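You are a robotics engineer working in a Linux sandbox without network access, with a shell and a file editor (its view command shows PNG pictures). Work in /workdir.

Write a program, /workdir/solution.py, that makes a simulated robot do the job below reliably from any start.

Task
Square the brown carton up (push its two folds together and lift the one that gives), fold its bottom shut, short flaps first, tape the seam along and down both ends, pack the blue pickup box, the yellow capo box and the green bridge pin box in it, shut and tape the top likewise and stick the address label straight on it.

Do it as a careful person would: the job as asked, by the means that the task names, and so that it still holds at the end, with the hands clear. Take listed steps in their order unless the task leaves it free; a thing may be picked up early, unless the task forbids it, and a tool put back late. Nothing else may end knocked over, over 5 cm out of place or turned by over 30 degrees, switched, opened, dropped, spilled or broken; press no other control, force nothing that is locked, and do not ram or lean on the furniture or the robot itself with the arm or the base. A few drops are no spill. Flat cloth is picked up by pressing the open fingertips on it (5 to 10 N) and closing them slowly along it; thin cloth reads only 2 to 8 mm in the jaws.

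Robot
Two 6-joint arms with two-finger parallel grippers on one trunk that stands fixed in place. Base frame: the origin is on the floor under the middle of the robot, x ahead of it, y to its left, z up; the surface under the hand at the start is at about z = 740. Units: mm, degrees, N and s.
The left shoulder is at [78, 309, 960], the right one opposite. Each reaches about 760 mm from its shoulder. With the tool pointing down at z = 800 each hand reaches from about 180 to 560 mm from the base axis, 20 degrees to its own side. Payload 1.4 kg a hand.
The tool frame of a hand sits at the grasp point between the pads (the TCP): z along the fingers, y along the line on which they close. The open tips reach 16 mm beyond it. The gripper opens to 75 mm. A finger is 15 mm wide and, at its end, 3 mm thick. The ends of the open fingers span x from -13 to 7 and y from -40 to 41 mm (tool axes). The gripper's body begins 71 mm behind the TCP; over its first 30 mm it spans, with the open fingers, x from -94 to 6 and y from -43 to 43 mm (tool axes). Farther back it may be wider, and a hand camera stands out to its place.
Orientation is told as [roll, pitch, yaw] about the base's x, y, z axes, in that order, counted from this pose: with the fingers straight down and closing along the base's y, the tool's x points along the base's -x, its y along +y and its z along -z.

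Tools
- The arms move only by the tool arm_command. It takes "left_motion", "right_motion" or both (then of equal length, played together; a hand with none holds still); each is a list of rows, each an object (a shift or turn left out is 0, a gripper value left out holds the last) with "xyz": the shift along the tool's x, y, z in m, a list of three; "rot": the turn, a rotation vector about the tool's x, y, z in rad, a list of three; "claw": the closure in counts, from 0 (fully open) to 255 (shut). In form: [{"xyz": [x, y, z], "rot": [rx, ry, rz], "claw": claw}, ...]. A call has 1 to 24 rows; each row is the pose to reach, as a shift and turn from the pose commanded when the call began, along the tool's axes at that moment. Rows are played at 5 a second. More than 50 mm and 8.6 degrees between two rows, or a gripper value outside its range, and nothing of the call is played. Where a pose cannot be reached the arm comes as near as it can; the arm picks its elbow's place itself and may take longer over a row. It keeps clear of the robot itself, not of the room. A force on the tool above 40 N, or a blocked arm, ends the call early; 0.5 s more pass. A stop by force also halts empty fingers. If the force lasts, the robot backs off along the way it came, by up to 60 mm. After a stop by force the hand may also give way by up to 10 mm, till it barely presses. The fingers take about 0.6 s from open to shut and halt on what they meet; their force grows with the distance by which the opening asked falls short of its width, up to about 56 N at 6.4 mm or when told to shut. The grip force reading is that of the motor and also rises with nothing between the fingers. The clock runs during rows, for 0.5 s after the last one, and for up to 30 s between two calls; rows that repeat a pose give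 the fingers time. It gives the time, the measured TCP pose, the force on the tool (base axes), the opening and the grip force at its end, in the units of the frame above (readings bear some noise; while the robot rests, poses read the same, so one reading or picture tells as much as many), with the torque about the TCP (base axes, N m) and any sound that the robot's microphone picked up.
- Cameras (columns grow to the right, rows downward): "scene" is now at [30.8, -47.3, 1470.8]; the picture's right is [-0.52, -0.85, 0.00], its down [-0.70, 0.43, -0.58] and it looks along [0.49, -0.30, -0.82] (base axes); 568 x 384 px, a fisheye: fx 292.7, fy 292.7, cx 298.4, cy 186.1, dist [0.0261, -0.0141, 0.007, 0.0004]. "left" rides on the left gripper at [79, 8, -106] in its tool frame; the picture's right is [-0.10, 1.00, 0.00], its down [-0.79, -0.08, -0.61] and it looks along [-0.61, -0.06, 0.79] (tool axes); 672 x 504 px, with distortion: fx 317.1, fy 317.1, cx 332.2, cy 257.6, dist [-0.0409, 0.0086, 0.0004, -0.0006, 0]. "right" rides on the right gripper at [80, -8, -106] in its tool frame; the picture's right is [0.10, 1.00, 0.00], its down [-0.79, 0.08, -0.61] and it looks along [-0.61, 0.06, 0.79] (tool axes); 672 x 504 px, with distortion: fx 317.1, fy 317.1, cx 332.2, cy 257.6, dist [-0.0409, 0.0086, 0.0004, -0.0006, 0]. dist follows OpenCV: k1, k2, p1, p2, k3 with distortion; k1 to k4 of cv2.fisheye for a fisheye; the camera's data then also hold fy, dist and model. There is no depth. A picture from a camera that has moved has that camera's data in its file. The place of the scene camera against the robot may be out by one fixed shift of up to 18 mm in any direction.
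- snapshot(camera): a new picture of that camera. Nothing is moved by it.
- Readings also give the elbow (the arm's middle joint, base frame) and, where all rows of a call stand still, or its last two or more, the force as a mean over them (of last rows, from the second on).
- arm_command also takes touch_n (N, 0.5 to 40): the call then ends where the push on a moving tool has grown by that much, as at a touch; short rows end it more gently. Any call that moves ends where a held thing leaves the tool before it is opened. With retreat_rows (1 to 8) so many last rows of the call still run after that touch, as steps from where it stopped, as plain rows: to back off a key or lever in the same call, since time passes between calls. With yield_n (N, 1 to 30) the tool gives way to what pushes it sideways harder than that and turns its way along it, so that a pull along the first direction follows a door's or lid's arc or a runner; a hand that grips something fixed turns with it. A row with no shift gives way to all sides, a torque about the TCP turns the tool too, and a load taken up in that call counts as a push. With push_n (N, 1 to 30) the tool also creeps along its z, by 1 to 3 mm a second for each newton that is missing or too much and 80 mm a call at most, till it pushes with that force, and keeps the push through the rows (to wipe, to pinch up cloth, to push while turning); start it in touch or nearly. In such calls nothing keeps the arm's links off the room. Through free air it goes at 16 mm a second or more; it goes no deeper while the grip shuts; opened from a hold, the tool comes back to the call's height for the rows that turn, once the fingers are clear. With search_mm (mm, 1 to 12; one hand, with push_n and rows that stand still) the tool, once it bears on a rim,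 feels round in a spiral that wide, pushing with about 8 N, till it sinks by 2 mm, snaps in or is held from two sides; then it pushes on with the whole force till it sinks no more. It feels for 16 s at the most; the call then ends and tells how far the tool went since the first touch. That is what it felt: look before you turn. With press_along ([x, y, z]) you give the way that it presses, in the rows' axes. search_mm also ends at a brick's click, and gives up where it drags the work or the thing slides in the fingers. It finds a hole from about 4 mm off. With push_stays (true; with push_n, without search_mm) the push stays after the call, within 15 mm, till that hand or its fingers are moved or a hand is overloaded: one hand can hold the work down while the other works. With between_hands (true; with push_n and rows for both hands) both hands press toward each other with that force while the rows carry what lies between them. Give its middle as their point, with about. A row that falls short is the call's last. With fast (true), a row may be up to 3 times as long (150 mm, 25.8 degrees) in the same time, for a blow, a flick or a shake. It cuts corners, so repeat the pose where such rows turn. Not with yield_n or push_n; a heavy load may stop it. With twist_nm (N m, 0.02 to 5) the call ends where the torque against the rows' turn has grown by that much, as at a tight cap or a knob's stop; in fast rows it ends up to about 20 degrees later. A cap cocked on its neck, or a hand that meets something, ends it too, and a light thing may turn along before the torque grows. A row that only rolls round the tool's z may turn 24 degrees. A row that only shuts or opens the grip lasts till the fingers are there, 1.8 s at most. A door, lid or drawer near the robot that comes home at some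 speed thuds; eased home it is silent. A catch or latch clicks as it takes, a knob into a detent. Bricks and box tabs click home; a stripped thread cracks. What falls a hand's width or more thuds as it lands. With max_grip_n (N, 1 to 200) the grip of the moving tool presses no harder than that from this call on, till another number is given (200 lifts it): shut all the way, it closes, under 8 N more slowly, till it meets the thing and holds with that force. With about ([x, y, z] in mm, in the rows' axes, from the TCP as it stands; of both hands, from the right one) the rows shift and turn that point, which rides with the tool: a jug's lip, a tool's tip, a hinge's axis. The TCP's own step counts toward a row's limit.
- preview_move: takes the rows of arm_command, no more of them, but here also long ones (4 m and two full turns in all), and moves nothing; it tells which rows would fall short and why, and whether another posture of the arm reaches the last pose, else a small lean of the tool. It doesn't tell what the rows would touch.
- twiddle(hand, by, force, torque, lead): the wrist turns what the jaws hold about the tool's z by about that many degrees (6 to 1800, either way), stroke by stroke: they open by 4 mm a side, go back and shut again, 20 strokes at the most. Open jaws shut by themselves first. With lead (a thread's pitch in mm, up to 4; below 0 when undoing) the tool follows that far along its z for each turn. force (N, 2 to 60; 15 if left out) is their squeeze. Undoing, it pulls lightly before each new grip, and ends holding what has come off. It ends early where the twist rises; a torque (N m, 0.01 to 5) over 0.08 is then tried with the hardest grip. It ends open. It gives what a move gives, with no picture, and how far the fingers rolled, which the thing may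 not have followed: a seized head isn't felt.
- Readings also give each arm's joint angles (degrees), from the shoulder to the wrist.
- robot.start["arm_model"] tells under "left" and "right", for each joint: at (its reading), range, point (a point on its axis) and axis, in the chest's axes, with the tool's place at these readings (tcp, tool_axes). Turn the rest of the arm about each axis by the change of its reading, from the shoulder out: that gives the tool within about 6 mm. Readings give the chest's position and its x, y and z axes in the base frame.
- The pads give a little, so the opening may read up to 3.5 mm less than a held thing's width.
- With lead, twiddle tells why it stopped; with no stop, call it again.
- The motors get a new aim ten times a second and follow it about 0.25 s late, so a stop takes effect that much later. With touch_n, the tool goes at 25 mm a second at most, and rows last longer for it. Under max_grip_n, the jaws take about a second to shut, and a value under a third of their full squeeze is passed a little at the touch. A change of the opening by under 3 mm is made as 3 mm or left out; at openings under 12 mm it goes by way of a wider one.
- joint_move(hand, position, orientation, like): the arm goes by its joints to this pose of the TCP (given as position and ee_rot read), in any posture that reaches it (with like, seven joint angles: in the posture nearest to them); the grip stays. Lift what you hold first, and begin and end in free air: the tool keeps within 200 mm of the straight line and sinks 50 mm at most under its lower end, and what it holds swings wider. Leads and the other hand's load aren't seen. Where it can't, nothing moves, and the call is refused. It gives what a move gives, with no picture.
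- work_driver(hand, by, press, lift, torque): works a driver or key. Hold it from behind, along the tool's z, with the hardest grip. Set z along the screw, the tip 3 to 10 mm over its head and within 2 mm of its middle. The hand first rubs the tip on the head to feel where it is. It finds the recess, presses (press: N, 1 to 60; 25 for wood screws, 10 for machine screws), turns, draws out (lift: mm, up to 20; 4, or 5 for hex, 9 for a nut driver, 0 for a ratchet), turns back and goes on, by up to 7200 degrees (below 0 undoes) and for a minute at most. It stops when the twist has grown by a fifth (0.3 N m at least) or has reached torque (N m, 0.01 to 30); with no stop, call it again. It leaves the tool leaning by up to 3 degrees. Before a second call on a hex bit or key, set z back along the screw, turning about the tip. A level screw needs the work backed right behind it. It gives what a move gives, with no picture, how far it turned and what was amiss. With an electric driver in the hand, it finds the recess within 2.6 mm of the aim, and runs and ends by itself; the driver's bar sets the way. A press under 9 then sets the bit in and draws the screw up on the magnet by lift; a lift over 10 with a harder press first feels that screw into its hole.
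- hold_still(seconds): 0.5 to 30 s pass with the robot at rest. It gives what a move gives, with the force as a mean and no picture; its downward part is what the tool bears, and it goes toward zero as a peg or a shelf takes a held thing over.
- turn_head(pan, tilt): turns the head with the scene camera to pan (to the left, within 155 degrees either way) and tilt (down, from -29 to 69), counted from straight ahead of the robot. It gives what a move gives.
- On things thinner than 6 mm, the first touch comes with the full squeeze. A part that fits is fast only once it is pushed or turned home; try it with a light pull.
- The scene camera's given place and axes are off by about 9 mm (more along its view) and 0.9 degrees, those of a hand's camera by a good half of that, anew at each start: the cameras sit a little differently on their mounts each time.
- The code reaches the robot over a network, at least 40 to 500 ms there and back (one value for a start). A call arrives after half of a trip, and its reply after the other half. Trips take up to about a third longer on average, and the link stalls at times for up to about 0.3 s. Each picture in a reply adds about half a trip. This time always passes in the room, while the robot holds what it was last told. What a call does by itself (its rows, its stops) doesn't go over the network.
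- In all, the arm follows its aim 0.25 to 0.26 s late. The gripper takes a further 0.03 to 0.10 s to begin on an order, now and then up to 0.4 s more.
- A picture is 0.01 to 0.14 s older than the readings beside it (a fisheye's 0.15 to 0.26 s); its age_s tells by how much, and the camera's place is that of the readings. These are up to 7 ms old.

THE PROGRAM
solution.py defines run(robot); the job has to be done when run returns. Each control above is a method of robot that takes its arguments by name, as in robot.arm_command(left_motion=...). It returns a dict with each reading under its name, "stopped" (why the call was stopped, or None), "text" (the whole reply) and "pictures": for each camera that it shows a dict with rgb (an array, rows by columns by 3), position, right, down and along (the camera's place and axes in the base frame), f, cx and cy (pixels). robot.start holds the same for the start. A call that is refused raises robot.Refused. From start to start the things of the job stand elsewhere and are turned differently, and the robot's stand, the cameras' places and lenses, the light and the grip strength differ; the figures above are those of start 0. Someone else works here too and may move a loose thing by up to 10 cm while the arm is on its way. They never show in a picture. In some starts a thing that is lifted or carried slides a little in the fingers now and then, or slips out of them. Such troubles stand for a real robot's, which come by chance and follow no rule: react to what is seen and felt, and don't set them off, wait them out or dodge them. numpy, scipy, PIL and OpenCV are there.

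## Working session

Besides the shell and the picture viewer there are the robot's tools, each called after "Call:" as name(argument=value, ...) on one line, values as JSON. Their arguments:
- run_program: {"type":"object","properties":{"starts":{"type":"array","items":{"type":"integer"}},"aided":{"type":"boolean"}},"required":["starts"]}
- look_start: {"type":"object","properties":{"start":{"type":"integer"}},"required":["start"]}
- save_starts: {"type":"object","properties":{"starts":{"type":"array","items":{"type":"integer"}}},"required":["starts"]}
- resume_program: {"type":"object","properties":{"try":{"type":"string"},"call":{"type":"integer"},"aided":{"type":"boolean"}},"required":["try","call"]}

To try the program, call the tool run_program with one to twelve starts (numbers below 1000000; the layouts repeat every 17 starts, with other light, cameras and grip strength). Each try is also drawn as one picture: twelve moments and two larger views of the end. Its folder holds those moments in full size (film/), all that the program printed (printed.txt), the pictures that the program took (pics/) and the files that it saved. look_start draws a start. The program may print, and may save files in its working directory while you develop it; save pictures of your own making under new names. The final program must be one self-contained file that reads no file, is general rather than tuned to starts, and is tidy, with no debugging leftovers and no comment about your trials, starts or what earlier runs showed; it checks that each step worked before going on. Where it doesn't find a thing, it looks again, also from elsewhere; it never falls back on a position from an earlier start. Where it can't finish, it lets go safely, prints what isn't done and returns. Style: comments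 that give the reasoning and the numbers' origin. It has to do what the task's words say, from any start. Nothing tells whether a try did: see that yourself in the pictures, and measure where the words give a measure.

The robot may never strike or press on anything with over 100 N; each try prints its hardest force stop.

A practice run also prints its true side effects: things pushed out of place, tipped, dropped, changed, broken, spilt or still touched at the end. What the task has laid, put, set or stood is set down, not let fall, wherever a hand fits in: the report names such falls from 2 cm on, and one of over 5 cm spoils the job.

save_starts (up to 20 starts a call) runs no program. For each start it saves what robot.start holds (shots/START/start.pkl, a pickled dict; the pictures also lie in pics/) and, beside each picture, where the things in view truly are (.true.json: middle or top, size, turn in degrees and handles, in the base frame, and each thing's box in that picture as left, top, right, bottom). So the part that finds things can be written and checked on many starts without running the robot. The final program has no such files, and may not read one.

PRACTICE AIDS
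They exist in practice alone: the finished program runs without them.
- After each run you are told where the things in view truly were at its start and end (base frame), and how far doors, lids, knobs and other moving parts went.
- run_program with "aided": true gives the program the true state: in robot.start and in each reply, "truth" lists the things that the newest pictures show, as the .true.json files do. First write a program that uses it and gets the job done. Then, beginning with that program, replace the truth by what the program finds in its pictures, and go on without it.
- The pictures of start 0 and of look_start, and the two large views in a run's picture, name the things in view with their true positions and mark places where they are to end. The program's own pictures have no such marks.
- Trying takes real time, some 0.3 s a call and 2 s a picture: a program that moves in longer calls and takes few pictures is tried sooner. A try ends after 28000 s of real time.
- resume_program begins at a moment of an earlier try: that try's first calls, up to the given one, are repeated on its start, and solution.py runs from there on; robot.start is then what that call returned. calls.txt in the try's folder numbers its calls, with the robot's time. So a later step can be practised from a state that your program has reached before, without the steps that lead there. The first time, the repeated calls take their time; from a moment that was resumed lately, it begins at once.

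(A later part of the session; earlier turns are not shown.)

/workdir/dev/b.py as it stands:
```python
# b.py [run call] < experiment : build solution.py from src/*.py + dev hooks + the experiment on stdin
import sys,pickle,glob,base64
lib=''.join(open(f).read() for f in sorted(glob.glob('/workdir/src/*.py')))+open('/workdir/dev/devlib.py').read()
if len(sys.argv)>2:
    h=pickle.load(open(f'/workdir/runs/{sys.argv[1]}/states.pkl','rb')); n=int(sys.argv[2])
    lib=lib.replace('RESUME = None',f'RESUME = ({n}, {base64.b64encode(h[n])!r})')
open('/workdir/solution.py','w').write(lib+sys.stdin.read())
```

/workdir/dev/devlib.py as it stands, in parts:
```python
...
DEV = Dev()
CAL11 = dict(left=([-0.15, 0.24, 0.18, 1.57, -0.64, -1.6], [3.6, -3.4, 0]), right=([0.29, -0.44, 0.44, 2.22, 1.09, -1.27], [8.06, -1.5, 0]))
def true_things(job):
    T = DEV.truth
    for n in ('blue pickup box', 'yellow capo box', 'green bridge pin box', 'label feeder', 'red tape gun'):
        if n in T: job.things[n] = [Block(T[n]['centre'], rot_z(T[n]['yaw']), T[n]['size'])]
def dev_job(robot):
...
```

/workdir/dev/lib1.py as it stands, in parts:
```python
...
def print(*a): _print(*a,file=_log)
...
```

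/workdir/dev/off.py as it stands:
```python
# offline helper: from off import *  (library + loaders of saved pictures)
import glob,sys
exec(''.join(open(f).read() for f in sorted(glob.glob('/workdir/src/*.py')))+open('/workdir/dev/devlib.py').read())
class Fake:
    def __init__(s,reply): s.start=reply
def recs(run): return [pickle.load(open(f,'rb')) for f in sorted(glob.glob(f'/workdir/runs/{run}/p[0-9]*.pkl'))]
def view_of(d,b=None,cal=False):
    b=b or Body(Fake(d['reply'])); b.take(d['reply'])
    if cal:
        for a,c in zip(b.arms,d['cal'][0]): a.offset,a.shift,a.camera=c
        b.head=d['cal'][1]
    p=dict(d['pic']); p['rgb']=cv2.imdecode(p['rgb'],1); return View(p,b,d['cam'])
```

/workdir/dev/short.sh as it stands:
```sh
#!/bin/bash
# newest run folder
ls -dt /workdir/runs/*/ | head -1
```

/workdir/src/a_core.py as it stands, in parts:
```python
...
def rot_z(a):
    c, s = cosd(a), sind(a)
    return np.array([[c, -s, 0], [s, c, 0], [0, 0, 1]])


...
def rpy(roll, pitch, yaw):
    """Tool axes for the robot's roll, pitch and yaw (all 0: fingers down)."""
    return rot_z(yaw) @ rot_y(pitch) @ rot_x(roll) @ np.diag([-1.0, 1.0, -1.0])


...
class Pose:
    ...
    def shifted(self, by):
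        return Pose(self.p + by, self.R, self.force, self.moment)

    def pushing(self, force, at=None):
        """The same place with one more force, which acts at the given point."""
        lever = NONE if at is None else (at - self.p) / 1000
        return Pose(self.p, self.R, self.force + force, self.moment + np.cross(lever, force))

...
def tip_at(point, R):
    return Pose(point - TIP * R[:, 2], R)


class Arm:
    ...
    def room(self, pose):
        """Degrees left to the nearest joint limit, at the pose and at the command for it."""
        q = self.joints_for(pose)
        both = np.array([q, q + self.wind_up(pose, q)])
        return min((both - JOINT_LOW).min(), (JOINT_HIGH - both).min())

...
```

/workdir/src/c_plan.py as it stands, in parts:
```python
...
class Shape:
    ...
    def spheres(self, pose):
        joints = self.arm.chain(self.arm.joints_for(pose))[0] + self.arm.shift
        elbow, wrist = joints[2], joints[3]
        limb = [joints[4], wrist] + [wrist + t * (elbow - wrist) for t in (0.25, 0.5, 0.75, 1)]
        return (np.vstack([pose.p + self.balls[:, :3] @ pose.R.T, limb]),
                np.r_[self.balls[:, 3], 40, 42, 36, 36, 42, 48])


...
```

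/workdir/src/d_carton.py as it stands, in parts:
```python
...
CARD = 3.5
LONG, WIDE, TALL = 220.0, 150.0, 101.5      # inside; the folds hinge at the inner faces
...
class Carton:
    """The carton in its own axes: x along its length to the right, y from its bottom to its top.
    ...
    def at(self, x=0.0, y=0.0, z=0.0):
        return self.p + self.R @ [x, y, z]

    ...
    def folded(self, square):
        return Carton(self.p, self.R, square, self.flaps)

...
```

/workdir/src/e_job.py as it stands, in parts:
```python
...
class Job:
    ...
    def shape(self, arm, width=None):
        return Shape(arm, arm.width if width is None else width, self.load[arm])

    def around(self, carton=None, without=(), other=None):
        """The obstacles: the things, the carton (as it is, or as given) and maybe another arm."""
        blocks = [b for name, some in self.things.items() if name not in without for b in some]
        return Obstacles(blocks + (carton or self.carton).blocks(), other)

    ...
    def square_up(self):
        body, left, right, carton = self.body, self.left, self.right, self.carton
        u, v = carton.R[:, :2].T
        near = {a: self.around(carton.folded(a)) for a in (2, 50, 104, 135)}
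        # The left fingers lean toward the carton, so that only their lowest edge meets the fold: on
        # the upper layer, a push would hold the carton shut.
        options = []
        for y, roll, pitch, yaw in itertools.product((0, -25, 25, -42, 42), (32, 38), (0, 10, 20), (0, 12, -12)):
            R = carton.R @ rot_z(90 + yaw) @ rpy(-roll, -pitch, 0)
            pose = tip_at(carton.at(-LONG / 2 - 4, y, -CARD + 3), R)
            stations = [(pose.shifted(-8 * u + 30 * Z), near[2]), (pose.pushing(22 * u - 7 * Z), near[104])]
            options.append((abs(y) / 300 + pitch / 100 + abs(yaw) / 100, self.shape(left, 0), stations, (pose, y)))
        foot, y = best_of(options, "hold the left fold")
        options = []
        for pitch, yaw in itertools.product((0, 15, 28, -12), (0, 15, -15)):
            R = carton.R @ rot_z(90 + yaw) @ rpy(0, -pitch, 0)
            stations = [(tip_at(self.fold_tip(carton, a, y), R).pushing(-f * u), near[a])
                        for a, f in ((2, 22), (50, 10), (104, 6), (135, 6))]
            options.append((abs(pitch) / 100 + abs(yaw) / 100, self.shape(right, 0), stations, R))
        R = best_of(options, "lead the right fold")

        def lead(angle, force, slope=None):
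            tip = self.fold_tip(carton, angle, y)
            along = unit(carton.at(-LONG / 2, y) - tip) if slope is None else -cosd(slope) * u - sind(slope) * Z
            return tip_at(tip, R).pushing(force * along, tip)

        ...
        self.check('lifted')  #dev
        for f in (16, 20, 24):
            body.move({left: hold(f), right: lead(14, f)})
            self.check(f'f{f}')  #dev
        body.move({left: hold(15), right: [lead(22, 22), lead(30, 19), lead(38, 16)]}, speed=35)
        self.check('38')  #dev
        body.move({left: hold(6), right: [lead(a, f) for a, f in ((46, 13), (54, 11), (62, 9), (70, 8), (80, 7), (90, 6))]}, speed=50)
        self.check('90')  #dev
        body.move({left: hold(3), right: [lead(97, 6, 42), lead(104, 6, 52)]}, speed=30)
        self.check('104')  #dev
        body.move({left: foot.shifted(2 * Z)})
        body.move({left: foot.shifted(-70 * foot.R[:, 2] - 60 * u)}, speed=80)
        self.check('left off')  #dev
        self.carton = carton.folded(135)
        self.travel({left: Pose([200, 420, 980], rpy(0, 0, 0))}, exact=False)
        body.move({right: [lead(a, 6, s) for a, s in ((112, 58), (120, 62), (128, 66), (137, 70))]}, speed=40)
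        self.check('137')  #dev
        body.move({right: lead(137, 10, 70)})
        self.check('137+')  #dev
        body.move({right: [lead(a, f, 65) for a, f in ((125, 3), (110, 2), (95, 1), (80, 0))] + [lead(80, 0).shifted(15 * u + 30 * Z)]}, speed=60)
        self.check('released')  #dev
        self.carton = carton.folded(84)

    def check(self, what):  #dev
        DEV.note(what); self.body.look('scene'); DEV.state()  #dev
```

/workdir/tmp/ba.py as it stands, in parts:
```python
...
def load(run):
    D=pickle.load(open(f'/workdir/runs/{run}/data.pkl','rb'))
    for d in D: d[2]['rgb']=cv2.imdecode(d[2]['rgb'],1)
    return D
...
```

```bash
cd /workdir; cat src/b_view.py; tail -30 solution.py; cat runs/031*/log.txt | tail -20; cat dev/lg.sh dev/mont.py dev/crop.py
```

```text
# ----------------------------------------------------------------- cameras

def finger_points(width, side):
    """Corners of one finger in the tool frame: a wedge from its thin end to its root."""
    return np.array([[x, side * (width / 2 + y), z]
                     for z, xs, ys in ((TIP, (-8, 7), (0, 3)), (-62, (-80, 7), (0, 33)))
                     for x in xs for y in ys])


PALM = np.array(list(itertools.product((-94, 10), (-48, 48), (-95, -62))), float)


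class View:
    """A picture with the true place of its camera."""

    def __init__(self, picture, body, camera):
        self.rgb, self.name, self.body = picture["rgb"], camera, body
        self.K = np.array([[picture["f"], 0, picture["cx"]], [0, picture["fy"], picture["cy"]], [0, 0, 1]])
        self.dist, self.fisheye = np.array(picture["dist"], float), picture["model"] == "fisheye"
        u, _, v = np.linalg.svd(np.column_stack([picture["right"], picture["down"], picture["along"]]))
        self.given = Pose(picture["position"], u @ v)
        self.arm = {"left": body.left, "right": body.right}.get(camera)
        if self.arm:
            self.q, self.width = self.arm.q, self.arm.width
            if self.arm.camera is None:
                tool = self.arm.chain(self.q)[2]
                self.arm.camera = (tool.R.T @ (self.given.p - tool.p), tool.R.T @ self.given.R)
        self.place()

    def place(self, play=np.zeros(6)):
        """Works out the camera's pose from the calibration; play is this picture's own error."""
        if self.arm:
            carrier, (p, R) = self.arm.pose_at(self.q + play), self.arm.camera
        else:
            carrier, (p, R) = Pose(self.given.p + 3 * play[:3], self.given.R @ turn(play[3:] / 4)), self.body.head
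        self.p, self.R = carrier.p + carrier.R @ p, carrier.R @ R

    def rays(self, pixels):
        """Unit directions of pixels, in the camera's axes."""
        undistort = cv2.fisheye.undistortPoints if self.fisheye else cv2.undistortPoints
        flat = undistort(np.array(pixels, float).reshape(-1, 1, 2), self.K, self.dist)[:, 0]
        rays = np.column_stack([flat, np.ones(len(flat))])
        return rays / np.linalg.norm(rays, axis=1, keepdims=True)

    def lens(self, v):
        """Pixels of points given in the camera's axes."""
        k = self.dist
        if self.fisheye:
            r = np.hypot(v[..., 0], v[..., 1]) + 1e-9
            a = np.arctan2(r, v[..., 2])
            s = a * (1 + k[0] * a ** 2 + k[1] * a ** 4 + k[2] * a ** 6 + k[3] * a ** 8) / r
            x, y = v[..., 0] * s, v[..., 1] * s
        else:
            depth = np.maximum(v[..., 2], 0.3 * np.linalg.norm(v, axis=-1))
            a, b = v[..., 0] / depth, v[..., 1] / depth
            r = a * a + b * b
            s = 1 + k[0] * r + k[1] * r ** 2 + k[4] * r ** 3
            x = a * s + 2 * k[2] * a * b + k[3] * (r + 2 * a * a)
            y = b * s + k[2] * (r + 2 * b * b) + 2 * k[3] * a * b
        return np.stack([self.K[0, 0] * x + self.K[0, 2], self.K[1, 1] * y + self.K[1, 2]], -1)

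    def pixels(self, points):
        return self.lens((points - self.p) @ self.R)

    def clear(self):
        """Mask of the pixels that the camera's own hand leaves free."""
        mask = np.full(self.rgb.shape[:2], 255, np.uint8)
        if self.arm:
            p, R = self.arm.camera
            for part in (PALM, finger_points(self.width, 1), finger_points(self.width, -1)):
                hull = cv2.convexHull(self.lens((part - p) @ R).astype(np.int32))
                cv2.fillConvexPoly(mask, hull, 0)
            mask = cv2.erode(mask, np.ones((21, 21), np.uint8))
        return mask


# ------------------------------------------------------------- calibration
# The hands are up to 6 degrees and 2 cm from where they are read. Nearly all of that is fixed for
# a start: a zero error in each joint, a shift of each arm, and the seats of the cameras. These are
# the values that make the same spots of the room agree in pictures from many postures.

def common_spots(views):
    """Spots seen in three or more pictures: each sighting's picture, spot and ray."""
    sift, found = cv2.SIFT_create(2500, contrastThreshold=0.015, enable_precise_upscale=True), []
    for view in views:
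        keys, marks = sift.detectAndCompute(cv2.cvtColor(view.rgb, cv2.COLOR_RGB2GRAY), view.clear())
        pixels = np.round([key.pt for key in keys], 2)
        found.append((pixels, view.rays(pixels), np.sqrt(marks / marks.sum(1, keepdims=True))))
    parent = {}

    def root(a):
        while parent.setdefault(a, a) != a:
            a = parent[a]
        return a

    for i, j in itertools.combinations(range(len(views)), 2):
        (pix_a, ray_a, mark_a), (pix_b, ray_b, mark_b) = found[i], found[j]
        if not (views[i].arm or views[j].arm):
            continue
        alike = mark_a @ mark_b.T
        a, b = np.arange(len(alike)), alike.argmax(1)
        best, mutual = alike[a, b], alike.argmax(0)[b] == a
        alike[a, b] = 0
        normal = np.cross(ray_a @ views[i].R.T, views[j].p - views[i].p)
        miss = abs((normal * (ray_b[b] @ views[j].R.T)).sum(1)) / np.linalg.norm(normal, axis=1)
        # Lowe's ratio of 0.8, and rays that meet within what the uncalibrated arms allow.
        keep = mutual & (1 - best < 0.64 * (1 - alike.max(1))) & (miss < 0.25)
        a, b = a[keep], b[keep]
        if len(a) < 15:
            continue
        agree = cv2.findEssentialMat(ray_a[a, :2] / ray_a[a, 2:], ray_b[b, :2] / ray_b[b, 2:], np.eye(3),
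                                     cv2.RANSAC, 0.995, 1.2 / 317, maxIters=300)[1]
        if agree is not None and agree.sum() >= 15:
            for m, n in zip(a[agree[:, 0] > 0], b[agree[:, 0] > 0]):
                parent[root((i, *pix_a[m]))] = root((j, *pix_b[n]))
    groups = {}
    for sighting in parent:
        groups.setdefault(root(sighting), []).append(sighting)
    groups = [g for g in groups.values() if len({s[0] for s in g}) == len(g) >= 3]
    if len(groups) < 100:
        raise Trouble("the cameras see too little to calibrate the arms")
    picture = np.array([s[0] for g in groups for s in g])
    spot = np.array([k for k, g in enumerate(groups) for _ in g])
    rays = np.array([views[s[0]].rays(s[1:])[0] for g in groups for s in g])
    return picture, spot, rays


def calibrate(body, views):
    """Bundle adjustment of the arms' and cameras' errors. Returns the spots and their miss in pixels."""
    picture, spot, rays = common_spots(views)
    n, m = len(views), spot.max() + 1
    seats = [arm.camera for arm in body.arms]
    # Expected sizes: joint zeros, arm shift, camera seat (mm, degrees); scene camera; play per picture.
    spread = np.r_[[.4, .4, .4, 3, 3, 3, 10, 10, 10, 3, 3, 3, .35, .35, .35] * 2,
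                   [9, 9, 9, .6, .6, .6], [.1, .1, .1, .2, .2, .2] * n]

    def cameras(x):
        for arm, (p, R), e in zip(body.arms, seats, x[:30].reshape(2, 15)):
            arm.offset, arm.shift, arm.camera = e[:6], e[6:9], (p + e[9:12], R @ turn(e[12:]))
        body.head = (x[30:33], turn(x[33:36]))
        for view, play in zip(views, x[36:].reshape(n, 6)):
            view.place(play)
        return np.array([view.p for view in views]), np.array([view.R for view in views])

    def total(index, size, values):
        out = np.zeros((size,) + values.shape[1:])
        np.add.at(out, index, values)
        return out

    x = np.zeros(len(spread))
    P, R = cameras(x)
    across = np.stack([np.cross(rays, Y), np.cross(rays, np.cross(rays, Y))], 1)
    across *= 317 / np.linalg.norm(across, axis=2, keepdims=True)       # a miss then counts in pixels
    way = np.einsum("nij,nj->ni", R[picture], rays)
    guess = P[picture] + way * np.clip((TABLE + 40 - P[picture, 2]) / np.minimum(way[:, 2], -.1), 100, 900)[:, None]
    off_ray = 1.01 * np.eye(3) - way[:, :, None] * way[:, None]
    spots = np.linalg.solve(total(spot, m, off_ray), total(spot, m, off_ray @ guess[..., None]))[..., 0]
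    for scale in (30, 20, 10, 5, 3, 2, 1, 1, .7, .7, .7, .7):           # ever less is forgiven
        chain = np.zeros((n, 6, len(x)))
        for k in range(42):     # the pictures' own errors don't interact, so six trials serve them all
            step = np.zeros(len(x))
            step[k if k < 36 else slice(k, None, 6)] = 1e-2
            P2, R2 = cameras(x + step)
            rate = np.hstack([P2 - P, np.radians(turn_of(R2 @ R.transpose(0, 2, 1)))]) / 1e-2
            chain[np.arange(n), :, k if k < 36 else k + 6 * np.arange(n)] = rate
        chain = chain.reshape(6 * n, -1)
        v = spots[spot] - P[picture]
        far = np.linalg.norm(v, axis=1)[:, None, None]
        world = across @ R[picture].transpose(0, 2, 1)
        miss = world @ v[..., None] / far
        by_spot = (world - miss * v[:, None] / far) / far
        by_camera = np.concatenate([-by_spot, by_spot @ cross_matrix(v)], 2)
        weight = 2 / (scale ** 2 + (miss ** 2).sum(1, keepdims=True))
        spot_t, camera_t = (weight * by_spot).transpose(0, 2, 1), (weight * by_camera).transpose(0, 2, 1)
        inverse = np.linalg.inv(total(spot, m, spot_t @ by_spot) + 1e-5 * np.eye(3))
        pull = total(spot, m, spot_t @ miss)
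        link = np.zeros((n, 6, m, 3))
        link[picture, :, spot] = camera_t @ by_spot
        linked = np.einsum("cpi,pij->cpj", link.reshape(6 * n, m, 3), inverse).reshape(6 * n, -1)
        link = link.reshape(6 * n, -1)
        normal = -linked @ link.T           # the spots are eliminated (Schur complement)
        for i, block in enumerate(total(picture, n, camera_t @ by_camera)):
            normal[6 * i:6 * i + 6, 6 * i:6 * i + 6] += block
        slope = total(picture, n, camera_t @ miss).ravel() - linked @ pull.ravel()
        step = -np.linalg.solve(chain.T @ normal @ chain + np.diag(spread ** -2), chain.T @ slope + x / spread ** 2)
        x = x + step
        spots = spots - (inverse @ (pull + (link.T @ chain @ step).reshape(m, 3, 1)))[..., 0]
        P, R = cameras(x)
    DEV.note('calib', x[:36].round(2).tolist(), 'play', x[36:].reshape(n, 6).std(0).round(2), m, np.bincount(picture))  #dev
    return spots, np.median(np.linalg.norm(miss, axis=1))


def aimed(eye, target, roll, arm):
    """The pose at which a hand camera at the eye has the target just clear of the fingertips."""
    R = axes(np.subtract(target, eye), -Z) @ rot_z(roll) @ rot_y(20)
    return Pose(eye - R @ [80, -8 * arm.side, -106], R)


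# Eye, target and roll of the pictures for the calibration: all at least 20 cm above the table, toward
# the printed things on it, with the wrists turned every way.
SURVEY = {
    "left": [((230, 330, 1090), (560, 200, 740), 45), ((200, 200, 1000), (600, 60, 760), -10),
             ((250, 250, 1130), (560, 0, 760), -60), ((300, 200, 1060), (520, -150, 760), -20),
             ((300, 100, 1080), (440, 100, 740), -35), ((230, 30, 1080), (560, 20, 740), 25),
             ((260, 100, 1110), (540, -120, 760), 40), ((200, 30, 1020), (620, -120, 780), 75),
             ((220, 120, 980), (640, -100, 800), 10)],
    "right": [((230, -480, 1080), (560, -400, 740), -45), ((200, -330, 1000), (600, -220, 780), 10),
              ((240, -380, 1100), (560, -180, 760), 55), ((300, -280, 1060), (520, 60, 760), 20),
              ((290, -100, 1080), (460, 60, 740), 35), ((220, -80, 1060), (560, -140, 760), -25),
              ((260, -180, 1110), (540, 20, 760), -40), ((200, -100, 1020), (620, -60, 780), -75),
              ((220, -200, 980), (640, -80, 800), -10)]}
        pickle.dump(dict(n=s.n, cam=cam, pic=d, reply={k: v for k, v in b.reply.items() if k not in ('pictures', 'truth', 'text')}, truth=r.get('truth'),
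                         cal=([(a.offset, a.shift, a.camera) for a in b.arms], b.head)), open(f'p{s.n:03d}.pkl', 'wb'))
    def state(s):
        o = []
        for n, t in s.truth.items():
            if t['n'] < s.n - 2: continue
            if n == 'brown carton': o.insert(0, f"C{t['centre']} y{t['yaw']} t{t['tilt']}")
            elif n.startswith('brown carton') and 'now' in t: o.append(''.join(w[0] for w in n.split()[2:]).upper() + f"={t['now']:.0f}")
        s.note('   ', s.n, ' '.join(o[:1] + sorted(o[1:])))
RESUME = None
DEV = Dev()
CAL11 = dict(left=([-0.15, 0.24, 0.18, 1.57, -0.64, -1.6], [3.6, -3.4, 0]), right=([0.29, -0.44, 0.44, 2.22, 1.09, -1.27], [8.06, -1.5, 0]))
def true_things(job):
    T = DEV.truth
    for n in ('blue pickup box', 'yellow capo box', 'green bridge pin box', 'label feeder', 'red tape gun'):
        if n in T: job.things[n] = [Block(T[n]['centre'], rot_z(T[n]['yaw']), T[n]['size'])]
def dev_job(robot):
    job = Job(DEV.hook(robot)); b = job.body
    if not DEV.restore(b):
        for a in b.arms: a.offset, a.shift = map(np.array, CAL11[a.name])
        b.start_afresh()
        b.take(b.robot.turn_head(pan=-15, tilt=55))
        b.play({a: a.swing(a.goal, stowed(a)) for a in b.arms}); b.look('scene')
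        DEV.truth.update({'red tape gun': dict(centre=[420, -524, 769], size=[307, 125, 58], yaw=2, n=0), 'label feeder': dict(centre=[610, 99, 777], size=[120, 118, 75], yaw=-85, n=0)})
    true_things(job); job.things['leaflet'] = [Block([675, -206, 873], rot_z(-86) @ rot_x(-20), [380, 10, 280])]
    return job
def run(robot):
    job=dev_job(robot)
    job.carton=Carton([386,-157,743.5],rot_z(-86),2)
    job.square_up()
2 l goal [ 90. 560. 950.] err [-0.1  0.   1.6] [ 0.   0.3 -0.1] F [0. 0. 0.] [0.5, -0.8, 0.5] w 75.2
2 r goal [  90. -560.  950.] err [0.2 3.2 1.1] [ 0.4 -0.2 -0.1] F [0. 0. 0.] [0.2, -2.4, 0.0] w 75.2
choose hold the left fold -2.03 -2.03
#!/bin/bash
# lg.sh [n] [width] [dir]
D=${3:-$(/workdir/dev/short.sh)}; sed 's/[A-Z][BT]F=-\?[01] //g; s/[A-Z][BT]F=-\?[01]$//; s/goal \[[^]]*\] //; s/  */ /g; s/\[ /[/g; s/\. / /g; s/ \]/]/g' $D/log.txt | tail -n ${1:-40} | cut -c1-${2:-130}; tail -5 $D/printed.txt
import sys,cv2,numpy as np,os
# mont.py out cols scale files... (suffix :r rotates by 180)
out,cols,sc=sys.argv[1],int(sys.argv[2]),float(sys.argv[3]); ims=[]
for f in sys.argv[4:]:
    rot=f.endswith(':r'); f=f[:-2] if rot else f
    im=cv2.imread(f)
    if rot: im=im[::-1,::-1].copy()
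    im=cv2.resize(im,None,fx=sc,fy=sc,interpolation=cv2.INTER_CUBIC if sc>1 else cv2.INTER_AREA)
    cv2.putText(im,os.path.basename(f)[:-4],(4,16),0,.5,(0,255,255),1); ims.append(im)
H=max(i.shape[0] for i in ims); W=max(i.shape[1] for i in ims)
ims=[cv2.copyMakeBorder(i,0,H-i.shape[0],0,W-i.shape[1],0) for i in ims]
while len(ims)%cols: ims.append(np.zeros_like(ims[0]))
cv2.imwrite(out,np.vstack([np.hstack(ims[i:i+cols]) for i in range(0,len(ims),cols)]))
import sys,cv2,numpy as np
# crop.py out scale file[:r],x0,y0,x1,y1 ...   (coordinates after the optional 180 deg turn)
out,sc=sys.argv[1],float(sys.argv[2]); ims=[]
for a in sys.argv[3:]:
    f,*b=a.split(','); x0,y0,x1,y1=map(int,b)
    im=cv2.imread(f[:-2] if f.endswith(':r') else f)
    if f.endswith(':r'): im=im[::-1,::-1]
    im=cv2.resize(im[y0:y1,x0:x1],None,fx=sc,fy=sc,interpolation=cv2.INTER_CUBIC)
    im=(255*(im/255.)**0.7).astype(np.uint8); ims.append(im)
H=max(i.shape[0] for i in ims)
cv2.imwrite(out,np.hstack([cv2.copyMakeBorder(i,0,H-i.shape[0],0,4,0) for i in ims]))
```

Call:
look_start(start=11)

```text
clock: 0.0
left_position: [277.3, 440.9, 954.5]
left_ee_rot: [0.0, 0.6, 0.2]
left_contact_force: [-0.8, -0.5, 0.1]
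left_wrist_torque: [0.01, -0.02, -0.01]
left_grip_width: 75.2
left_grip_force: 0.0
left_joint angles: [-28.2, 6.2, 0.0, 104.0, 70.4, 90.3, -28.0]
left_elbow: [102.9, 323.1, 1222.0]
right_position: [296.1, -154.1, 981.3]
right_ee_rot: [0.7, -0.3, 0.1]
right_contact_force: [0.4, 0.1, -0.5]
right_wrist_torque: [0.02, 0.02, -0.01]
right_grip_width: 75.2
right_grip_force: 0.1
right_joint angles: [27.3, 9.0, 0.0, 94.5, 75.9, 89.5, 27.2]
right_elbow: [114.8, -272.0, 1221.0]
chest position: [0.1, -0.0, 960.1]
chest axes: [[1.0, 0.0, 0.0], [0.0, 1.0, 0.0], [0.0, 0.0, 1.0]]
head pan, tilt: [12.8, 65.2]
pictures: runs/032_start11/pics/000_scene.png, runs/032_start11/pics/000_right.png, runs/032_start11/pics/000_left.png
```

View /workdir/runs/032_start11/pics/000_scene.png

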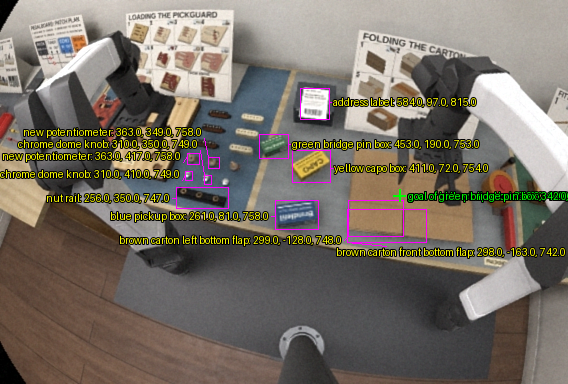

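```bash
cd /workdir; python -c "
import pickle
t=pickle.load(open('runs/030_start11/truth.pkl','rb'))
print(type(t))
for k,v in (t.items() if isinstance(t,dict) else enumerate(t)): print(k,v)
" | cut -c1-330; ls runs/030_start11 | head -70 | tr '\n' ' '; ls shots/11 shots/11/pics
```

```text
<class 'dict'>
brown carton {'name': 'brown carton', 'centre': [386.0, -157.0, 742.0], 'size': [220.0, 101.0, 4.0], 'yaw': -86.0, 'tilt': 0, 'foot_top_z': [740.0, 743.0], 'n': 43}
blue pickup box {'name': 'blue pickup box', 'centre': [261.0, 81.0, 758.0], 'size': [100.0, 52.0, 36.0], 'yaw': 111.0, 'tilt': 0, 'foot_top_z': [740.0, 776.0], 'n': 43}
brown carton inside {'name': 'brown carton inside', 'top': [342.0, -160.0, 818.0], 'size': [208.0, 138.0], 'yaw': -86.0, 'n': 43}
yellow capo box {'name': 'yellow capo box', 'centre': [411.0, 72.0, 754.0], 'size': [95.0, 48.0, 28.0], 'yaw': 136.0, 'tilt': 0, 'foot_top_z': [740.0, 768.0], 'n': 43}
green bridge pin box {'name': 'green bridge pin box', 'centre': [453.0, 190.0, 753.0], 'size': [70.0, 42.0, 26.0], 'yaw': 128.0, 'tilt': 0, 'foot_top_z': [740.0, 766.0], 'n': 43}
address label {'name': 'address label', 'centre': [584.0, 97.0, 815.0], 'size': [76.0, 114.0, 0.0], 'yaw': -85.0, 'tilt': 0, 'foot_top_z': [814.0, 816.0], 'n': 43}
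knurled brass nut {'name': 'knurled brass nut', 'centre': [256.0, 350.0, 756.0], 'size': [15.0, 15.0, 5.0], 'yaw': -90.0, 'tilt': 0, 'foot_top_z': [754.0, 759.0], 'n': 34}
chrome dome knob {'name': 'chrome dome knob', 'centre': [310.0, 350.0, 749.0], 'size': [19.0, 19.0, 19.0], 'yaw': -90.0, 'tilt': 0, 'foot_top_z': [740.0, 759.0], 'n': 43}
new potentiometer {'name': 'new potentiometer', 'centre': [363.0, 417.0, 758.0], 'size': [30.0, 24.0, 36.0], 'yaw': -90.0, 'tilt': 0, 'foot_top_z': [740.0, 776.0], 'n': 43}
nut rail {'name': 'nut rail', 'centre': [256.0, 350.0, 747.0], 'size': [150.0, 30.0, 14.0], 'yaw': -90.0, 'tilt': 0, 'foot_top_z': [740.0, 754.0], 'n': 43}
brown carton left bottom flap {'name': 'brown carton left bottom flap', 'centre': [299.0, -128.0, 748.0], 'handles': [[271.0, -154.0, 749.0]], 'moves': 'turns', 'axis': [0.06, -1.0, 0.03], 'pivot': [337.0, -125.0, 748.0], 'now': 0.0, 'shut_open': [90.0, 0.0], 'n': 41}
brown carton front bottom flap {'name': 'brown carton front bottom flap', 'centre': [298.0, -163.0, 742.0], 'handles': [[266.0, -129.0, 742.0]], 'moves': 'turns', 'axis': [-0.06, 1.0, 0.0], 'pivot': [336.0, -161.0, 742.0], 'now': 0.0, 'shut_open': [90.0, 0.0], 'n': 41}
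brown carton back bottom flap {'name': 'brown carton back bottom flap', 'centre': [307.0, -313.0, 751.0], 'handles': [[280.0, -350.0, 751.0]], 'moves': 'turns', 'axis': [0.06, -1.0, 0.0], 'pivot': [345.0, -310.0, 751.0], 'now': 0.0, 'shut_open': [90.0, 0.0], 'n': 41}
red tape gun {'name': 'red tape gun', 'centre': [420.0, -524.0, 769.0], 'size': [307.0, 125.0, 58.0], 'yaw': 2.0, 'tilt': 0, 'foot_top_z': [740.0, 798.0], 'handles': [[327.0, -545.0, 769.0]], 'n': 29}
bass side tuner {'name': 'bass side tuner', 'centre': [281.0, -810.0, 766.0], 'size': [28.0, 48.0, 40.0], 'yaw': -90.0, 'tilt': 0, 'foot_top_z': [746.0, 786.0], 'n': 43}
treble side tuner {'name': 'treble side tuner', 'centre': [355.0, -755.0, 766.0], 'size': [28.0, 48.0, 40.0], 'yaw': -90.0, 'tilt': 0, 'foot_top_z': [746.0, 786.0], 'n': 43}
cream coil cover {'name': 'cream coil cover', 'centre': [422.0, 280.0, 749.0], 'size': [70.0, 19.0, 18.0], 'yaw': -90.0, 'tilt': 0, 'foot_top_z': [740.0, 758.0], 'n': 21}
label feeder {'name': 'label feeder', 'centre': [610.0, 99.0, 777.0], 'size': [120.0, 118.0, 75.0], 'yaw': -85.0, 'tilt': 0, 'foot_top_z': [740.0, 815.0], 'n': 33}
brown carton left wall {'name': 'brown carton left wall', 'centre': [384.0, -122.0, 748.0], 'moves': 'turns', 'axis': [-1.0, -0.06, 0.0], 'pivot': [389.0, -197.0, 749.0], 'now': 2.0, 'shut_open': [90.0, 0.0], 'n': 41}
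brown carton left top flap {'name': 'brown carton left top flap', 'centre': [469.0, -117.0, 748.0], 'handles': [[498.0, -115.0, 748.0]], 'moves': 'turns', 'axis': [-0.06, 1.0, -0.03], 'pivot': [431.0, -119.0, 748.0], 'now': 0.0, 'shut_open': [90.0, 0.0], 'n': 41}
brown carton front top flap {'name': 'brown carton front top flap', 'centre': [475.0, -152.0, 742.0], 'handles': [[505.0, -150.0, 742.0]], 'moves': 'turns', 'axis': [0.06, -1.0, 0.0], 'pivot': [437.0, -154.0, 742.0], 'now': 0.0, 'shut_open': [90.0, 0.0], 'n': 41}
tuner block {'name': 'tuner block', 'centre': [318.0, -757.0, 756.0], 'size': [165.0, 80.0, 32.0], 'yaw': -90.0, 'tilt': 0, 'foot_top_z': [740.0, 772.0], 'n': 43}
brown carton back wall {'name': 'brown carton back wall', 'centre': [396.0, -307.0, 751.0], 'moves': 'turns', 'axis': [-1.0, -0.06, 0.0], 'pivot': [403.0, -417.0, 749.0], 'now': 178.0, 'shut_open': [90.0, 0.0], 'n': 41}
brown carton back top flap {'name': 'brown carton back top flap', 'centre': [485.0, -301.0, 751.0], 'handles': [[514.0, -299.0, 751.0]], 'moves': 'turns', 'axis': [-0.06, 1.0, 0.0], 'pivot': [447.0, -304.0, 751.0], 'now': 0.0, 'shut_open': [90.0, 0.0], 'n': 41}
brown carton right bottom flap {'name': 'brown carton right bottom flap', 'centre': [313.0, -347.0, 744.0], 'handles': [[282.0, -325.0, 744.0]], 'moves': 'turns', 'axis': [-0.06, 1.0, -0.03], 'pivot': [352.0, -345.0, 744.0], 'now': -0.0, 'shut_open': [90.0, 0.0], 'n': 26}
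brown carton right wall {'name': 'brown carton right wall', 'centre': [398.0, -342.0, 744.0], 'moves': 'turns', 'axis': [-1.0, -0.06, 0.0], 'pivot': [393.0, -267.0, 743.0], 'now': 2.0, 'shut_open': [90.0, 0.0], 'n': 26}
brown carton right top flap {'name': 'brown carton right top flap', 'centre': [483.0, -336.0, 744.0], 'handles': [[513.0, -334.0, 744.0]], 'moves': 'turns', 'axis': [0.06, -1.0, 0.03], 'pivot': [445.0, -339.0, 744.0], 'now': -0.0, 'shut_open': [90.0, 0.0], 'n': 26}
calls.txt film film.png log.txt p003.pkl p005.pkl p007.pkl p009.pkl p011.pkl p013.pkl p015.pkl p017.pkl p019.pkl p021.pkl p025.pkl p027.pkl p029.pkl p031.pkl p033.pkl p035.pkl p037.pkl p039.pkl p041.pkl p043.pkl pics printed.txt solution.py states.pkl truth.pkl v003s.jpg v005l.jpg v007l.jpg v009l.jpg v011l.jpg v013l.jpg v015l.jpg v017l.jpg v019l.jpg v021l.jpg v025r.jpg v027r.jpg v029r.jpg v031r.jpg v033r.jpg v035r.jpg v037r.jpg v039r.jpg v041r.jpg v043s.jpg shots/11:
pics
start.pkl

shots/11/pics:
000_left.json
000_left.png
000_left.true.json
000_right.json
000_right.png
000_right.true.json
000_scene.json
000_scene.png
000_scene.true.json
```

```bash
cd /workdir/dev; cat > ../tmp/dbg1.py <<'E'
from off import *
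d=recs('030_start11')[0]
DEV.truth=pickle.load(open('/workdir/runs/030_start11/truth.pkl','rb'))
job=Job(Fake(d['reply'])); true_things(job)
for a in job.body.arms: a.offset, a.shift = map(np.array, CAL11[a.name])
carton=job.carton=Carton([386,-157,743.5],rot_z(-86),2)
u=carton.R[:,0]
def why(obs,shape,pose):
    points, radii = shape.spheres(pose)
    out = abs((points - obs.p[:, None]) @ obs.R) - obs.half[:, None]
    gap = (np.linalg.norm(np.maximum(out, 0), axis=2) + np.minimum(out.max(2), 0))-radii-shape.want
    b,k=np.unravel_index(gap.argmin(),gap.shape)
    return round(gap.min(),1),'block',b,obs.p[b],'ball',k,(shape.balls[k] if k<len(shape.balls) else 'limb')
for y,roll,pitch,yaw in [(0,38,15,15),(0,32,0,0),(0,38,0,0),(0,32,10,0),(-25,32,10,12),(25,38,10,-12)]:
    R = carton.R @ rot_z(90 + yaw) @ rpy(-roll, -pitch, 0)
    pose = tip_at(carton.at(-LONG / 2 - 4, y, -CARD + 3), R)
    s=job.shape(job.left,0)
    print(y,roll,pitch,yaw,job.left.room(pose),job.left.room(pose.pushing(22*u-7*Z)))
    print('   ',why(job.around(carton),s,pose.shifted(-8*u+30*Z)))
    print('   ',why(job.around(carton.folded(104)),s,pose))
E
python ../tmp/dbg1.py 2>&1 || PYTHONPATH=. python ../tmp/dbg1.py
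```

```text
Traceback (most recent call last):
  File "/workdir/dev/../tmp/dbg1.py", line 1, in <module>
    from off import *
ModuleNotFoundError: No module named 'off'Traceback (most recent call last):
  File "/workdir/dev/../tmp/dbg1.py", line 1, in <module>
    from off import *
  File "/workdir/dev/off.py", line 3, in <module>
    exec(''.join(open(f).read() for f in sorted(glob.glob('/workdir/src/*.py')))+open('/workdir/dev/devlib.py').read())
    ~~~~^^^^^^^^^^^^^^^^^^^^^^^^^^^^^^^^^^^^^^^^^^^^^^^^^^^^^^^^^^^^^^^^^^^^^^^^^^^^^^^^^^^^^^^^^^^^^^^^^^^^^^^^^^^^^^^
  File "<string>", line 4, in <module>
ModuleNotFoundError: No module named 'cv2'
```

```bash
cd /workdir; python - <<'E'
s=open('src/e_job.py').read()
s=s.replace("for a in (2, 50, 104, 135)}","for a in (2, 50, 97, 135)}").replace("near[104]","near[97]").replace("(104, 6), (135","(97, 6), (135").replace("(32, 38), (0, 10, 20)","(38, 44), (0, 10, 20)")
s=s.replace("[lead(97, 6, 42), lead(104, 6, 52)]","[lead(94, 6, 42), lead(98, 7, 56)]").replace("self.check('104')","self.check('98')")
s=s.replace("((112, 58), (120, 62), (128, 66), (137, 70))","((105, 59), (112, 62), (120, 66), (128, 68), (137, 70))")
open('src/e_job.py','w').write(s)
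E
cat > dev/py <<'E'
#!/bin/bash
PYTHONPATH=$PYTHONPATH:/workdir/dev exec python "$@"
E
chmod +x dev/py
python dev/b.py <<'E'
def run(robot):
    job=dev_job(robot)
    job.carton=Carton([386,-157,743.5],rot_z(-86),2)
    job.square_up()
E
```

```text
(no output)
```

Call:
run_program(starts=[11], aided=true)

```text
start 11: the program ran to its end; ended at 62 s after 39 calls; force stops 0; side effects: none; picture: runs/033_start11/film.png
truly, at the start (base frame, mm): brown carton middle [386.0, -157.0, 742.0], turned -86.0 degrees; blue pickup box middle [261.0, 81.0, 758.0], turned 111.0 degrees; brown carton inside top [342.0, -160.0, 818.0], turned -86.0 degrees; yellow capo box middle [411.0, 72.0, 754.0], turned 136.0 degrees; green bridge pin box middle [453.0, 190.0, 753.0], turned 128.0 degrees; address label middle [584.0, 97.0, 815.0], turned -85.0 degrees; knurled brass nut middle [256.0, 400.0, 756.0], turned -90.0 degrees; chrome dome knob middle [310.0, 410.0, 749.0], turned -90.0 degrees; knurled brass nut middle [256.0, 350.0, 756.0], turned -90.0 degrees; new potentiometer middle [363.0, 417.0, 758.0], turned -90.0 degrees; chrome dome knob middle [310.0, 350.0, 749.0], turned -90.0 degrees; nut rail middle [256.0, 350.0, 747.0], turned -90.0 degrees; brown carton left bottom flap middle [299.0, -128.0, 748.0], turned to 0.0 degrees (shut 90.0, open 0.0); brown carton front bottom flap middle [298.0, -163.0, 742.0], turned to 0.0 degrees (shut 90.0, open 0.0); new potentiometer middle [363.0, 349.0, 758.0], turned -90.0 degrees; knurled brass nut middle [256.0, 300.0, 756.0], turned -90.0 degrees
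truly, at the end (base frame, mm): brown carton middle [378.0, -61.0, 742.0], turned -84.0 degrees; blue pickup box middle [259.0, 92.0, 758.0], turned 107.0 degrees; yellow capo box middle [408.0, 103.0, 754.0], turned 150.0 degrees; green bridge pin box middle [453.0, 190.0, 753.0], turned 128.0 degrees; address label middle [584.0, 97.0, 815.0], turned -85.0 degrees; brown carton right wall middle [395.0, -217.0, 802.0], turned to 52.8 degrees (shut 90.0, open 0.0); brown carton back wall middle [388.0, -151.0, 865.0], turned to 127.2 degrees (shut 90.0, open 0.0); brown carton right bottom flap middle [310.0, -226.0, 802.0], turned to -0.0 degrees (shut 90.0, open 0.0); brown carton right top flap middle [479.0, -208.0, 802.0], turned to -0.0 degrees (shut 90.0, open 0.0); brown carton back bottom flap middle [299.0, -161.0, 865.0], turned to 0.0 degrees (shut 90.0, open 0.0); brown carton back top flap middle [476.0, -142.0, 865.0], turned to 0.0 degrees (shut 90.0, open 0.0); knurled brass nut middle [256.0, 400.0, 756.0], turned -90.0 degrees; knurled brass nut middle [256.0, 350.0, 756.0], turned -90.0 degrees; nut rail middle [256.0, 350.0, 747.0], turned -90.0 degrees; chrome dome knob middle [310.0, 410.0, 749.0], turned -90.0 degrees; knurled brass nut middle [256.0, 300.0, 756.0], turned -90.0 degrees
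truly, parts that move: brown carton left bottom flap turns from 90 (shut) to 0 (open) degrees: 0 at the start, 0 to 2.4 on the way, 2.3 at the end; brown carton front bottom flap turns from 90 (shut) to 0 (open) degrees: 0 at the start, 0 to 0.1 on the way, 0.1 at the end; brown carton back bottom flap turns from 90 (shut) to 0 (open) degrees: 0 at the start, 0 to 0 on the way, 0 at the end; brown carton left wall turns from 90 (shut) to 0 (open) degrees: 2 at the start, 2 to 106 on the way, 106 at the end; brown carton left top flap turns from 90 (shut) to 0 (open) degrees: 0 at the start, 0 to 0 on the way, 0 at the end; brown carton front top flap turns from 90 (shut) to 0 (open) degrees: 0 at the start, 0 to 0.1 on the way, 0.1 at the end; brown carton back wall turns from 90 (shut) to 0 (open) degrees: 178 at the start, 74 to 178 on the way, 127.2 at the end; brown carton back top flap turns from 90 (shut) to 0 (open) degrees: 0 at the start, 0 to 0 on the way, 0 at the end
```

```bash
cd /workdir; dev/lg.sh 80 150
```

```text
2 l err [-0 1.3 1.8] [0.5 0.2 -0.3] F [0 0 0.] [0.6, -1.0, 0.4] w 75.2
2 r err [0.9 2.5 1.7] [0.2 -0 -0.1] F [0 0 0.] [0.2, -0.8, -0.2] w 75.2
choose hold the left fold 0.86 0.76
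choose lead the right fold 0.63 0.63
route left 0.0 25
4 l err [25.5 25.9 15.1] [1.9 -0.3 2.8] F [0 0 0.] [0.4, -0.4, -0.1] w 0.0
5 l err [3.9 0.7 -0.6] [0.3 0.3 -0.1] F [0 0 0.] [0.4, 0.1, 1.5] w 0.0
route right 0.0 19
6 r err [-2.6 -1.6 0.2] [-0.1 0.1 -0.2] F [0 0 0.] [-2.0, 0.7, 0.3] w 0.0
7 l err [-1.6 2.5 -5.4] [0.3 0.3 0.3] F [0 0 0.] [0.4, -0.2, -0.1] w 0.0
7 r err [0.1 1.5 0.2] [0.2 0.1 0] F [0 0 0.] [-0.6, -0.4, 0.6] w 0.0
8 l err [-2 0.2 -1.4] [-0.2 -0 -0.1] F [0 0 0.] [-0.3, 0.1, -1.2] w 0.0
8 r err [2.4 -1.9 -0.5] [-0.2 -0.4 0.2] F [0 0 0.] [-0.4, 0.5, 0.4] w 0.0
9 l err [-0.5 -1.1 -0.2] [-0.2 -0.3 -0.3] F [0 0 0.] [-1.0, 0.3, -0.5] w 0.0
9 r err [-3.6 1.4 -1.8] [-0 0.8 -0] F [0 0 0.] [0.8, -0.5, -0.6] w 0.0
10 l err [-0.9 0.1 0.2] [0.1 0.2 -0] F [0 0 0.] [0.3, -0.5, -0.5] w 0.0
10 r err [2.1 0.1 0.2] [0.1 -0.3 0.2] F [0 0 0.] [-0.5, 0.3, 0.0] w 0.0
11 l err [-0.2 -1.1 4.9] [-0.2 -0.1 0.1] F [0 0 0.] [-0.8, 0.3, 0.7] w 0.0
11 r err [0.2 0.9 0.8] [0.4 0.1 0.3] F [0 0 0.] [-0.2, -0.1, 0.4] w 0.0
12 l err [-0.2 -0.4 0.4] [-0.1 -0 -0.1] F [0 0 0.] [-1.2, -0.5, 0.2] w 0.0
13 l err [-0.6 -5.5 4.3] [-0.9 -0.6 -0.5] F [0.1 -2 0] [-1.0, 4.0, 0.8] w 0.0
13 r err [-0.9 4.5 -1.5] [1.3 0.2 -0.1] F [-0.1 2 -0] [2.6, -3.5, -1.5] w 0.0
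14 l err [-1.1 -5.4 0.4] [-0.2 -0.3 -0.2] F [0.6 -9 -7] [-0.4, 7.3, 4.2] w 0.0
14 r err [-3.5 8.4 -1.6] [1.9 0.7 -0.1] F [-0.6 9 -0] [2.4, -8.8, 0.2] w 0.0
squeezed
 15 C[386.0, -153.0, 743.0] y-86.0 t1 BW=178 LW=2
16 l err [-1.4 -5.8 0.8] [-0.3 -0.3 -0.2] F [0.8 -12 -7] [0.5, 9.5, 4.8] w 0.0
16 r err [-2 7 -2.3] [2 0.5 -0.2] F [-0.8 11.9 -0.8] [0.1, -11.6, 0.6] w 0.0
lifted
 17 C[387.0, -153.0, 748.0] y-86.0 t3 BW=178 LW=2
18 l err [-1.3 -6.5 1.2] [-0.4 -0.4 -0.3] F [1.1 -16 -7] [-1.5, 14.5, 5.9] w 0.0
18 r err [-1.5 8.6 -0.5] [2.3 0.6 -0.2] F [-1.1 15.9 -1] [1.1, -15.5, 0.1] w 0.0
f16
 19 C[388.0, -152.0, 749.0] y-86.0 t4 BW=178 LW=2
20 l err [-1.1 -7.2 1.9] [-0.5 -0.5 -0.4] F [1.4 -20 -7] [0.0, 18.0, 6.4] w 0.0
20 r err [-3 10.9 0.3] [2.6 1 -0.2] F [-1.4 19.9 -1.3] [1.3, -17.6, 0.9] w 0.0
f20
 21 C[387.0, -153.0, 742.0] y-86.0 t0 BW=169 LW=11
22 l err [-1.3 -8.1 2.3] [-0.7 -0.4 -0.5] F [1.7 -23.9 -7] [-2.5, 21.6, 5.1] w 0.0
22 r err [-2.7 13 2.3] [2.9 1.1 -0.2] F [-1.7 23.9 -1.6] [3.6, -21.0, 3.0] w 0.0
f24
 23 C[387.0, -152.0, 742.0] y-86.0 t0 BW=168 LW=12
24 l err [-0.6 -2.5 1.1] [0.1 0.2 0.2] F [1 -15 -7.] [0.5, 12.8, 3.9] w 0.0
24 r err [-4.7 10.9 4.2] [2.6 1.5 -0.1] F [-1.1 15.5 -3.6] [1.5, -14.3, 5.4] w 0.0
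38
 25 C[386.0, -149.0, 742.0] y-87.0 t0 BW=144 LW=36 
26 l err [-0.9 -0.7 -0.1] [0.5 0.5 0.4] F [0.4 -6 -7] [0.7, 5.2, 6.4] w 0.0
26 r err [-1.2 18.1 1.5] [4 0.8 -0.4] F [-0.4 5.2 -3] [1.8, -2.7, 1.1] w 0.0
90
 27 C[386.0, -150.0, 743.0] y-87.0 t1 BW=84 LW=96 
28 l err [-0.5 0.2 -0.9] [0.7 0.5 0.6] F [0.2 -3 -7] [-0.5, 3.0, 6.8] w 0.0
28 r err [0.2 14.9 -2.3] [3.3 0.4 -0.2] F [-0.3 3.9 -5.8] [-0.9, -1.2, 0.5] w 0.0
98
 29 C[387.0, -150.0, 743.0] y-87.0 t1 BW=77 LW=103 
30 l err [0.3 -0 -1] [0.4 0.5 0.6] F [0 0 0.] [0.7, 0.4, -1.4] w 0.0
31 l err [-2.3 -0.1 -4.2] [0.4 0.4 -0.2] F [0 0 0.] [1.1, -0.4, -1.2] w 0.0
left off
 32 C[377.0, -93.0, 742.0] y-84.0 t0 BW=100 LW=80 
route left 0.0 13
33 l err [1.9 -1.1 -0.8] [0.3 -0 -0] F [0 0 0.] [-0.5, -0.3, 0.1] w 0.0
34 r err [-2.3 6.2 -7] [2 1.1 -0.2] F [-0.1 2 -5.6] [0.8, -0.7, 1.7] w 0.0
137
 35 C[379.0, -75.0, 742.0] y-84.0 t0 BW=75 LBF=2 LW=105 
36 r err [-4 9 -13.6] [1.8 1.3 0] F [-0.2 3.4 -9.4] [-1.1, -1.8, 0.3] w 0.0
137+
 37 C[378.0, -71.0, 742.0] y-84.0 t0 BW=74 LBF=2 LW=106 
38 r err [1.5 3.8 -0.6] [0.7 0.5 0.5] F [0 0 0.] [-0.6, 0.1, -0.4] w 0.0
released
 39 C[378.0, -61.0, 742.0] y-84.0 t0 BW=127 LBF=2 LW=106 
```

```bash
cd /workdir; cat tmp/turnplan.py; cat dev/lib1.py | sed -n '/HG/,$p' | head -60
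```

```text
import sys; sys.path.insert(0,'/workdir/dev')
from off import *
def best(arm,c0,c1,top,yaw,total,lams=range(0,360,15),bmax=(42,50),N=12):
    u=rot_z(yaw)@X; v=rot_z(yaw)@Y; n=-arm.side*u; out=[]
    B=np.arange(-50,51,5.)
    for lam in lams:
        S=np.zeros((N+3,len(B)))
        for i in range(N+3):
            t=np.clip((i-1)/N,0,1); c=c0 if i==0 else c1 if i==N+2 else top
            l=turn(u*(lam+total*t))@v
            for j,b in enumerate(B):
                z=cosd(b)*n+sind(b)*np.cross(n,l); R=np.column_stack([np.cross(l,z),l,z])
                P=tip_at(c-n*(113.5+7.5*abs(sind(b))),R).pushing(n*8)
                lim=bmax[1] if R[:,0]@n>0 else bmax[0]
                low=min((P.p+R@q)[2] for q in([-94,43,-71],[-94,-43,-71],[100,0,-110],[-80,0,-200],[-10,0,-200],[-44,35,-200],[-44,-35,-200]))
                S[i,j]=min(arm.room(P),(low-790)/2) if abs(b)<=lim else -99
        V=S[0].copy(); back=[]
        for i in range(1,N+3):
            M=np.where(abs(B[:,None]-B[None])<=(15 if total>100 or total<-100 else 10),V[None],-999); back.append(M.argmax(1)); V=np.minimum(M.max(1),S[i])
        j=V.argmax(); js=[j]
        for k in back[::-1]: js.append(k[js[-1]])
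        out.append((round(V.max()),round(S.min(0).max()),lam,B[js[::-1]].astype(int).tolist()))
    return max(out),max(o[1] for o in out)
if __name__=='__main__':
  for x,y,yaw in((316,-141,-73),(386,-157,-86),(370,-212,-93),(376,-22,-88),(480,-150,-100),(533,-158,-113)):
    for name,total,z0,z1 in(('first',-90,818,865),('flip',180,865,792),('flip-',-180,865,792)):
        print(x,y,yaw,name,*[(lambda r:(r[0][0],r[0][2],r[0][3][0],r[0][3][-1],'const',r[1]))(best(Arm(h),np.array([x,y,z0]),np.array([x,y,z1]),np.array([x,y,930.]),yaw,total)) for h in('left','right')])
HG=Rz(180)@rpy(0,SL,0)
OFF=np.array([-211,34,0.])
def gunframe(s,al,cant=0):
    a=np.radians(al); gx=-np.sin(a)*s-np.cos(a)*Z; gy=-np.cos(a)*s+np.sin(a)*Z
    return Rot.from_rotvec(np.radians(cant)*s).as_matrix()@np.array([gx,gy,np.cross(gx,gy)]).T
def guncmd(roller,s,al,F=(0,0,0),cant=0):
    G=gunframe(s,al,cant); roller=np.array(roller,float)
    p=roller+G@OFF; R=G@HG; W=np.array([0,0,4.2]); F=np.array(F,float)
    return lean('right',p,R,F+W,np.cross(G@[80,25,0],W)/1000+np.cross(roller-p,F)/1000)
def gunnow(b,r=None):
    p,R=b.pose('right'); G=R@HG.T; o='   roller',p-G@OFF,'gz',G[:,2]*100,'al',round(np.degrees(np.arctan2(-G[1,0],-G[2,0])),1),'tilt',round(np.degrees(np.arccos(G[2,2])),1)
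    g=tr(r or b.last,'red tape gun')
    if g: o+=('TRUE tilt',g['tilt'],'yaw',g['yaw'],'true-read: handle',np.array(g['handles'][0])-(p+G@[-25,0,0]),'centre',np.array(g['centre'])-(p+G@[68.4,18.3,0]))
    print(*o)
def grab_gun(b):
    g={'yaw':2,'handles':[[327,-545.5,769]]}
    for d in range(0,40,2):
        R=Rz(g['yaw']+180+d)@rpy(0,SL,0); p=np.array(g['handles'][0])+Rz(g['yaw'])@[25,0,0]
        if min(margin('right',p,R),margin('right',p+Z*90,R))>2: break
    print('misalign',d)
    b.jmove(right=(p+Z*90,R),claw={'right':40}); b.servo(right=(p+Z*40,R),n=1)
    b.rel(right=[0,0,-40])
    b.play(right=[b.cmd['right']]*5,claw={'right':255})
    b.rel(right=[0,0,100],step=20)
```

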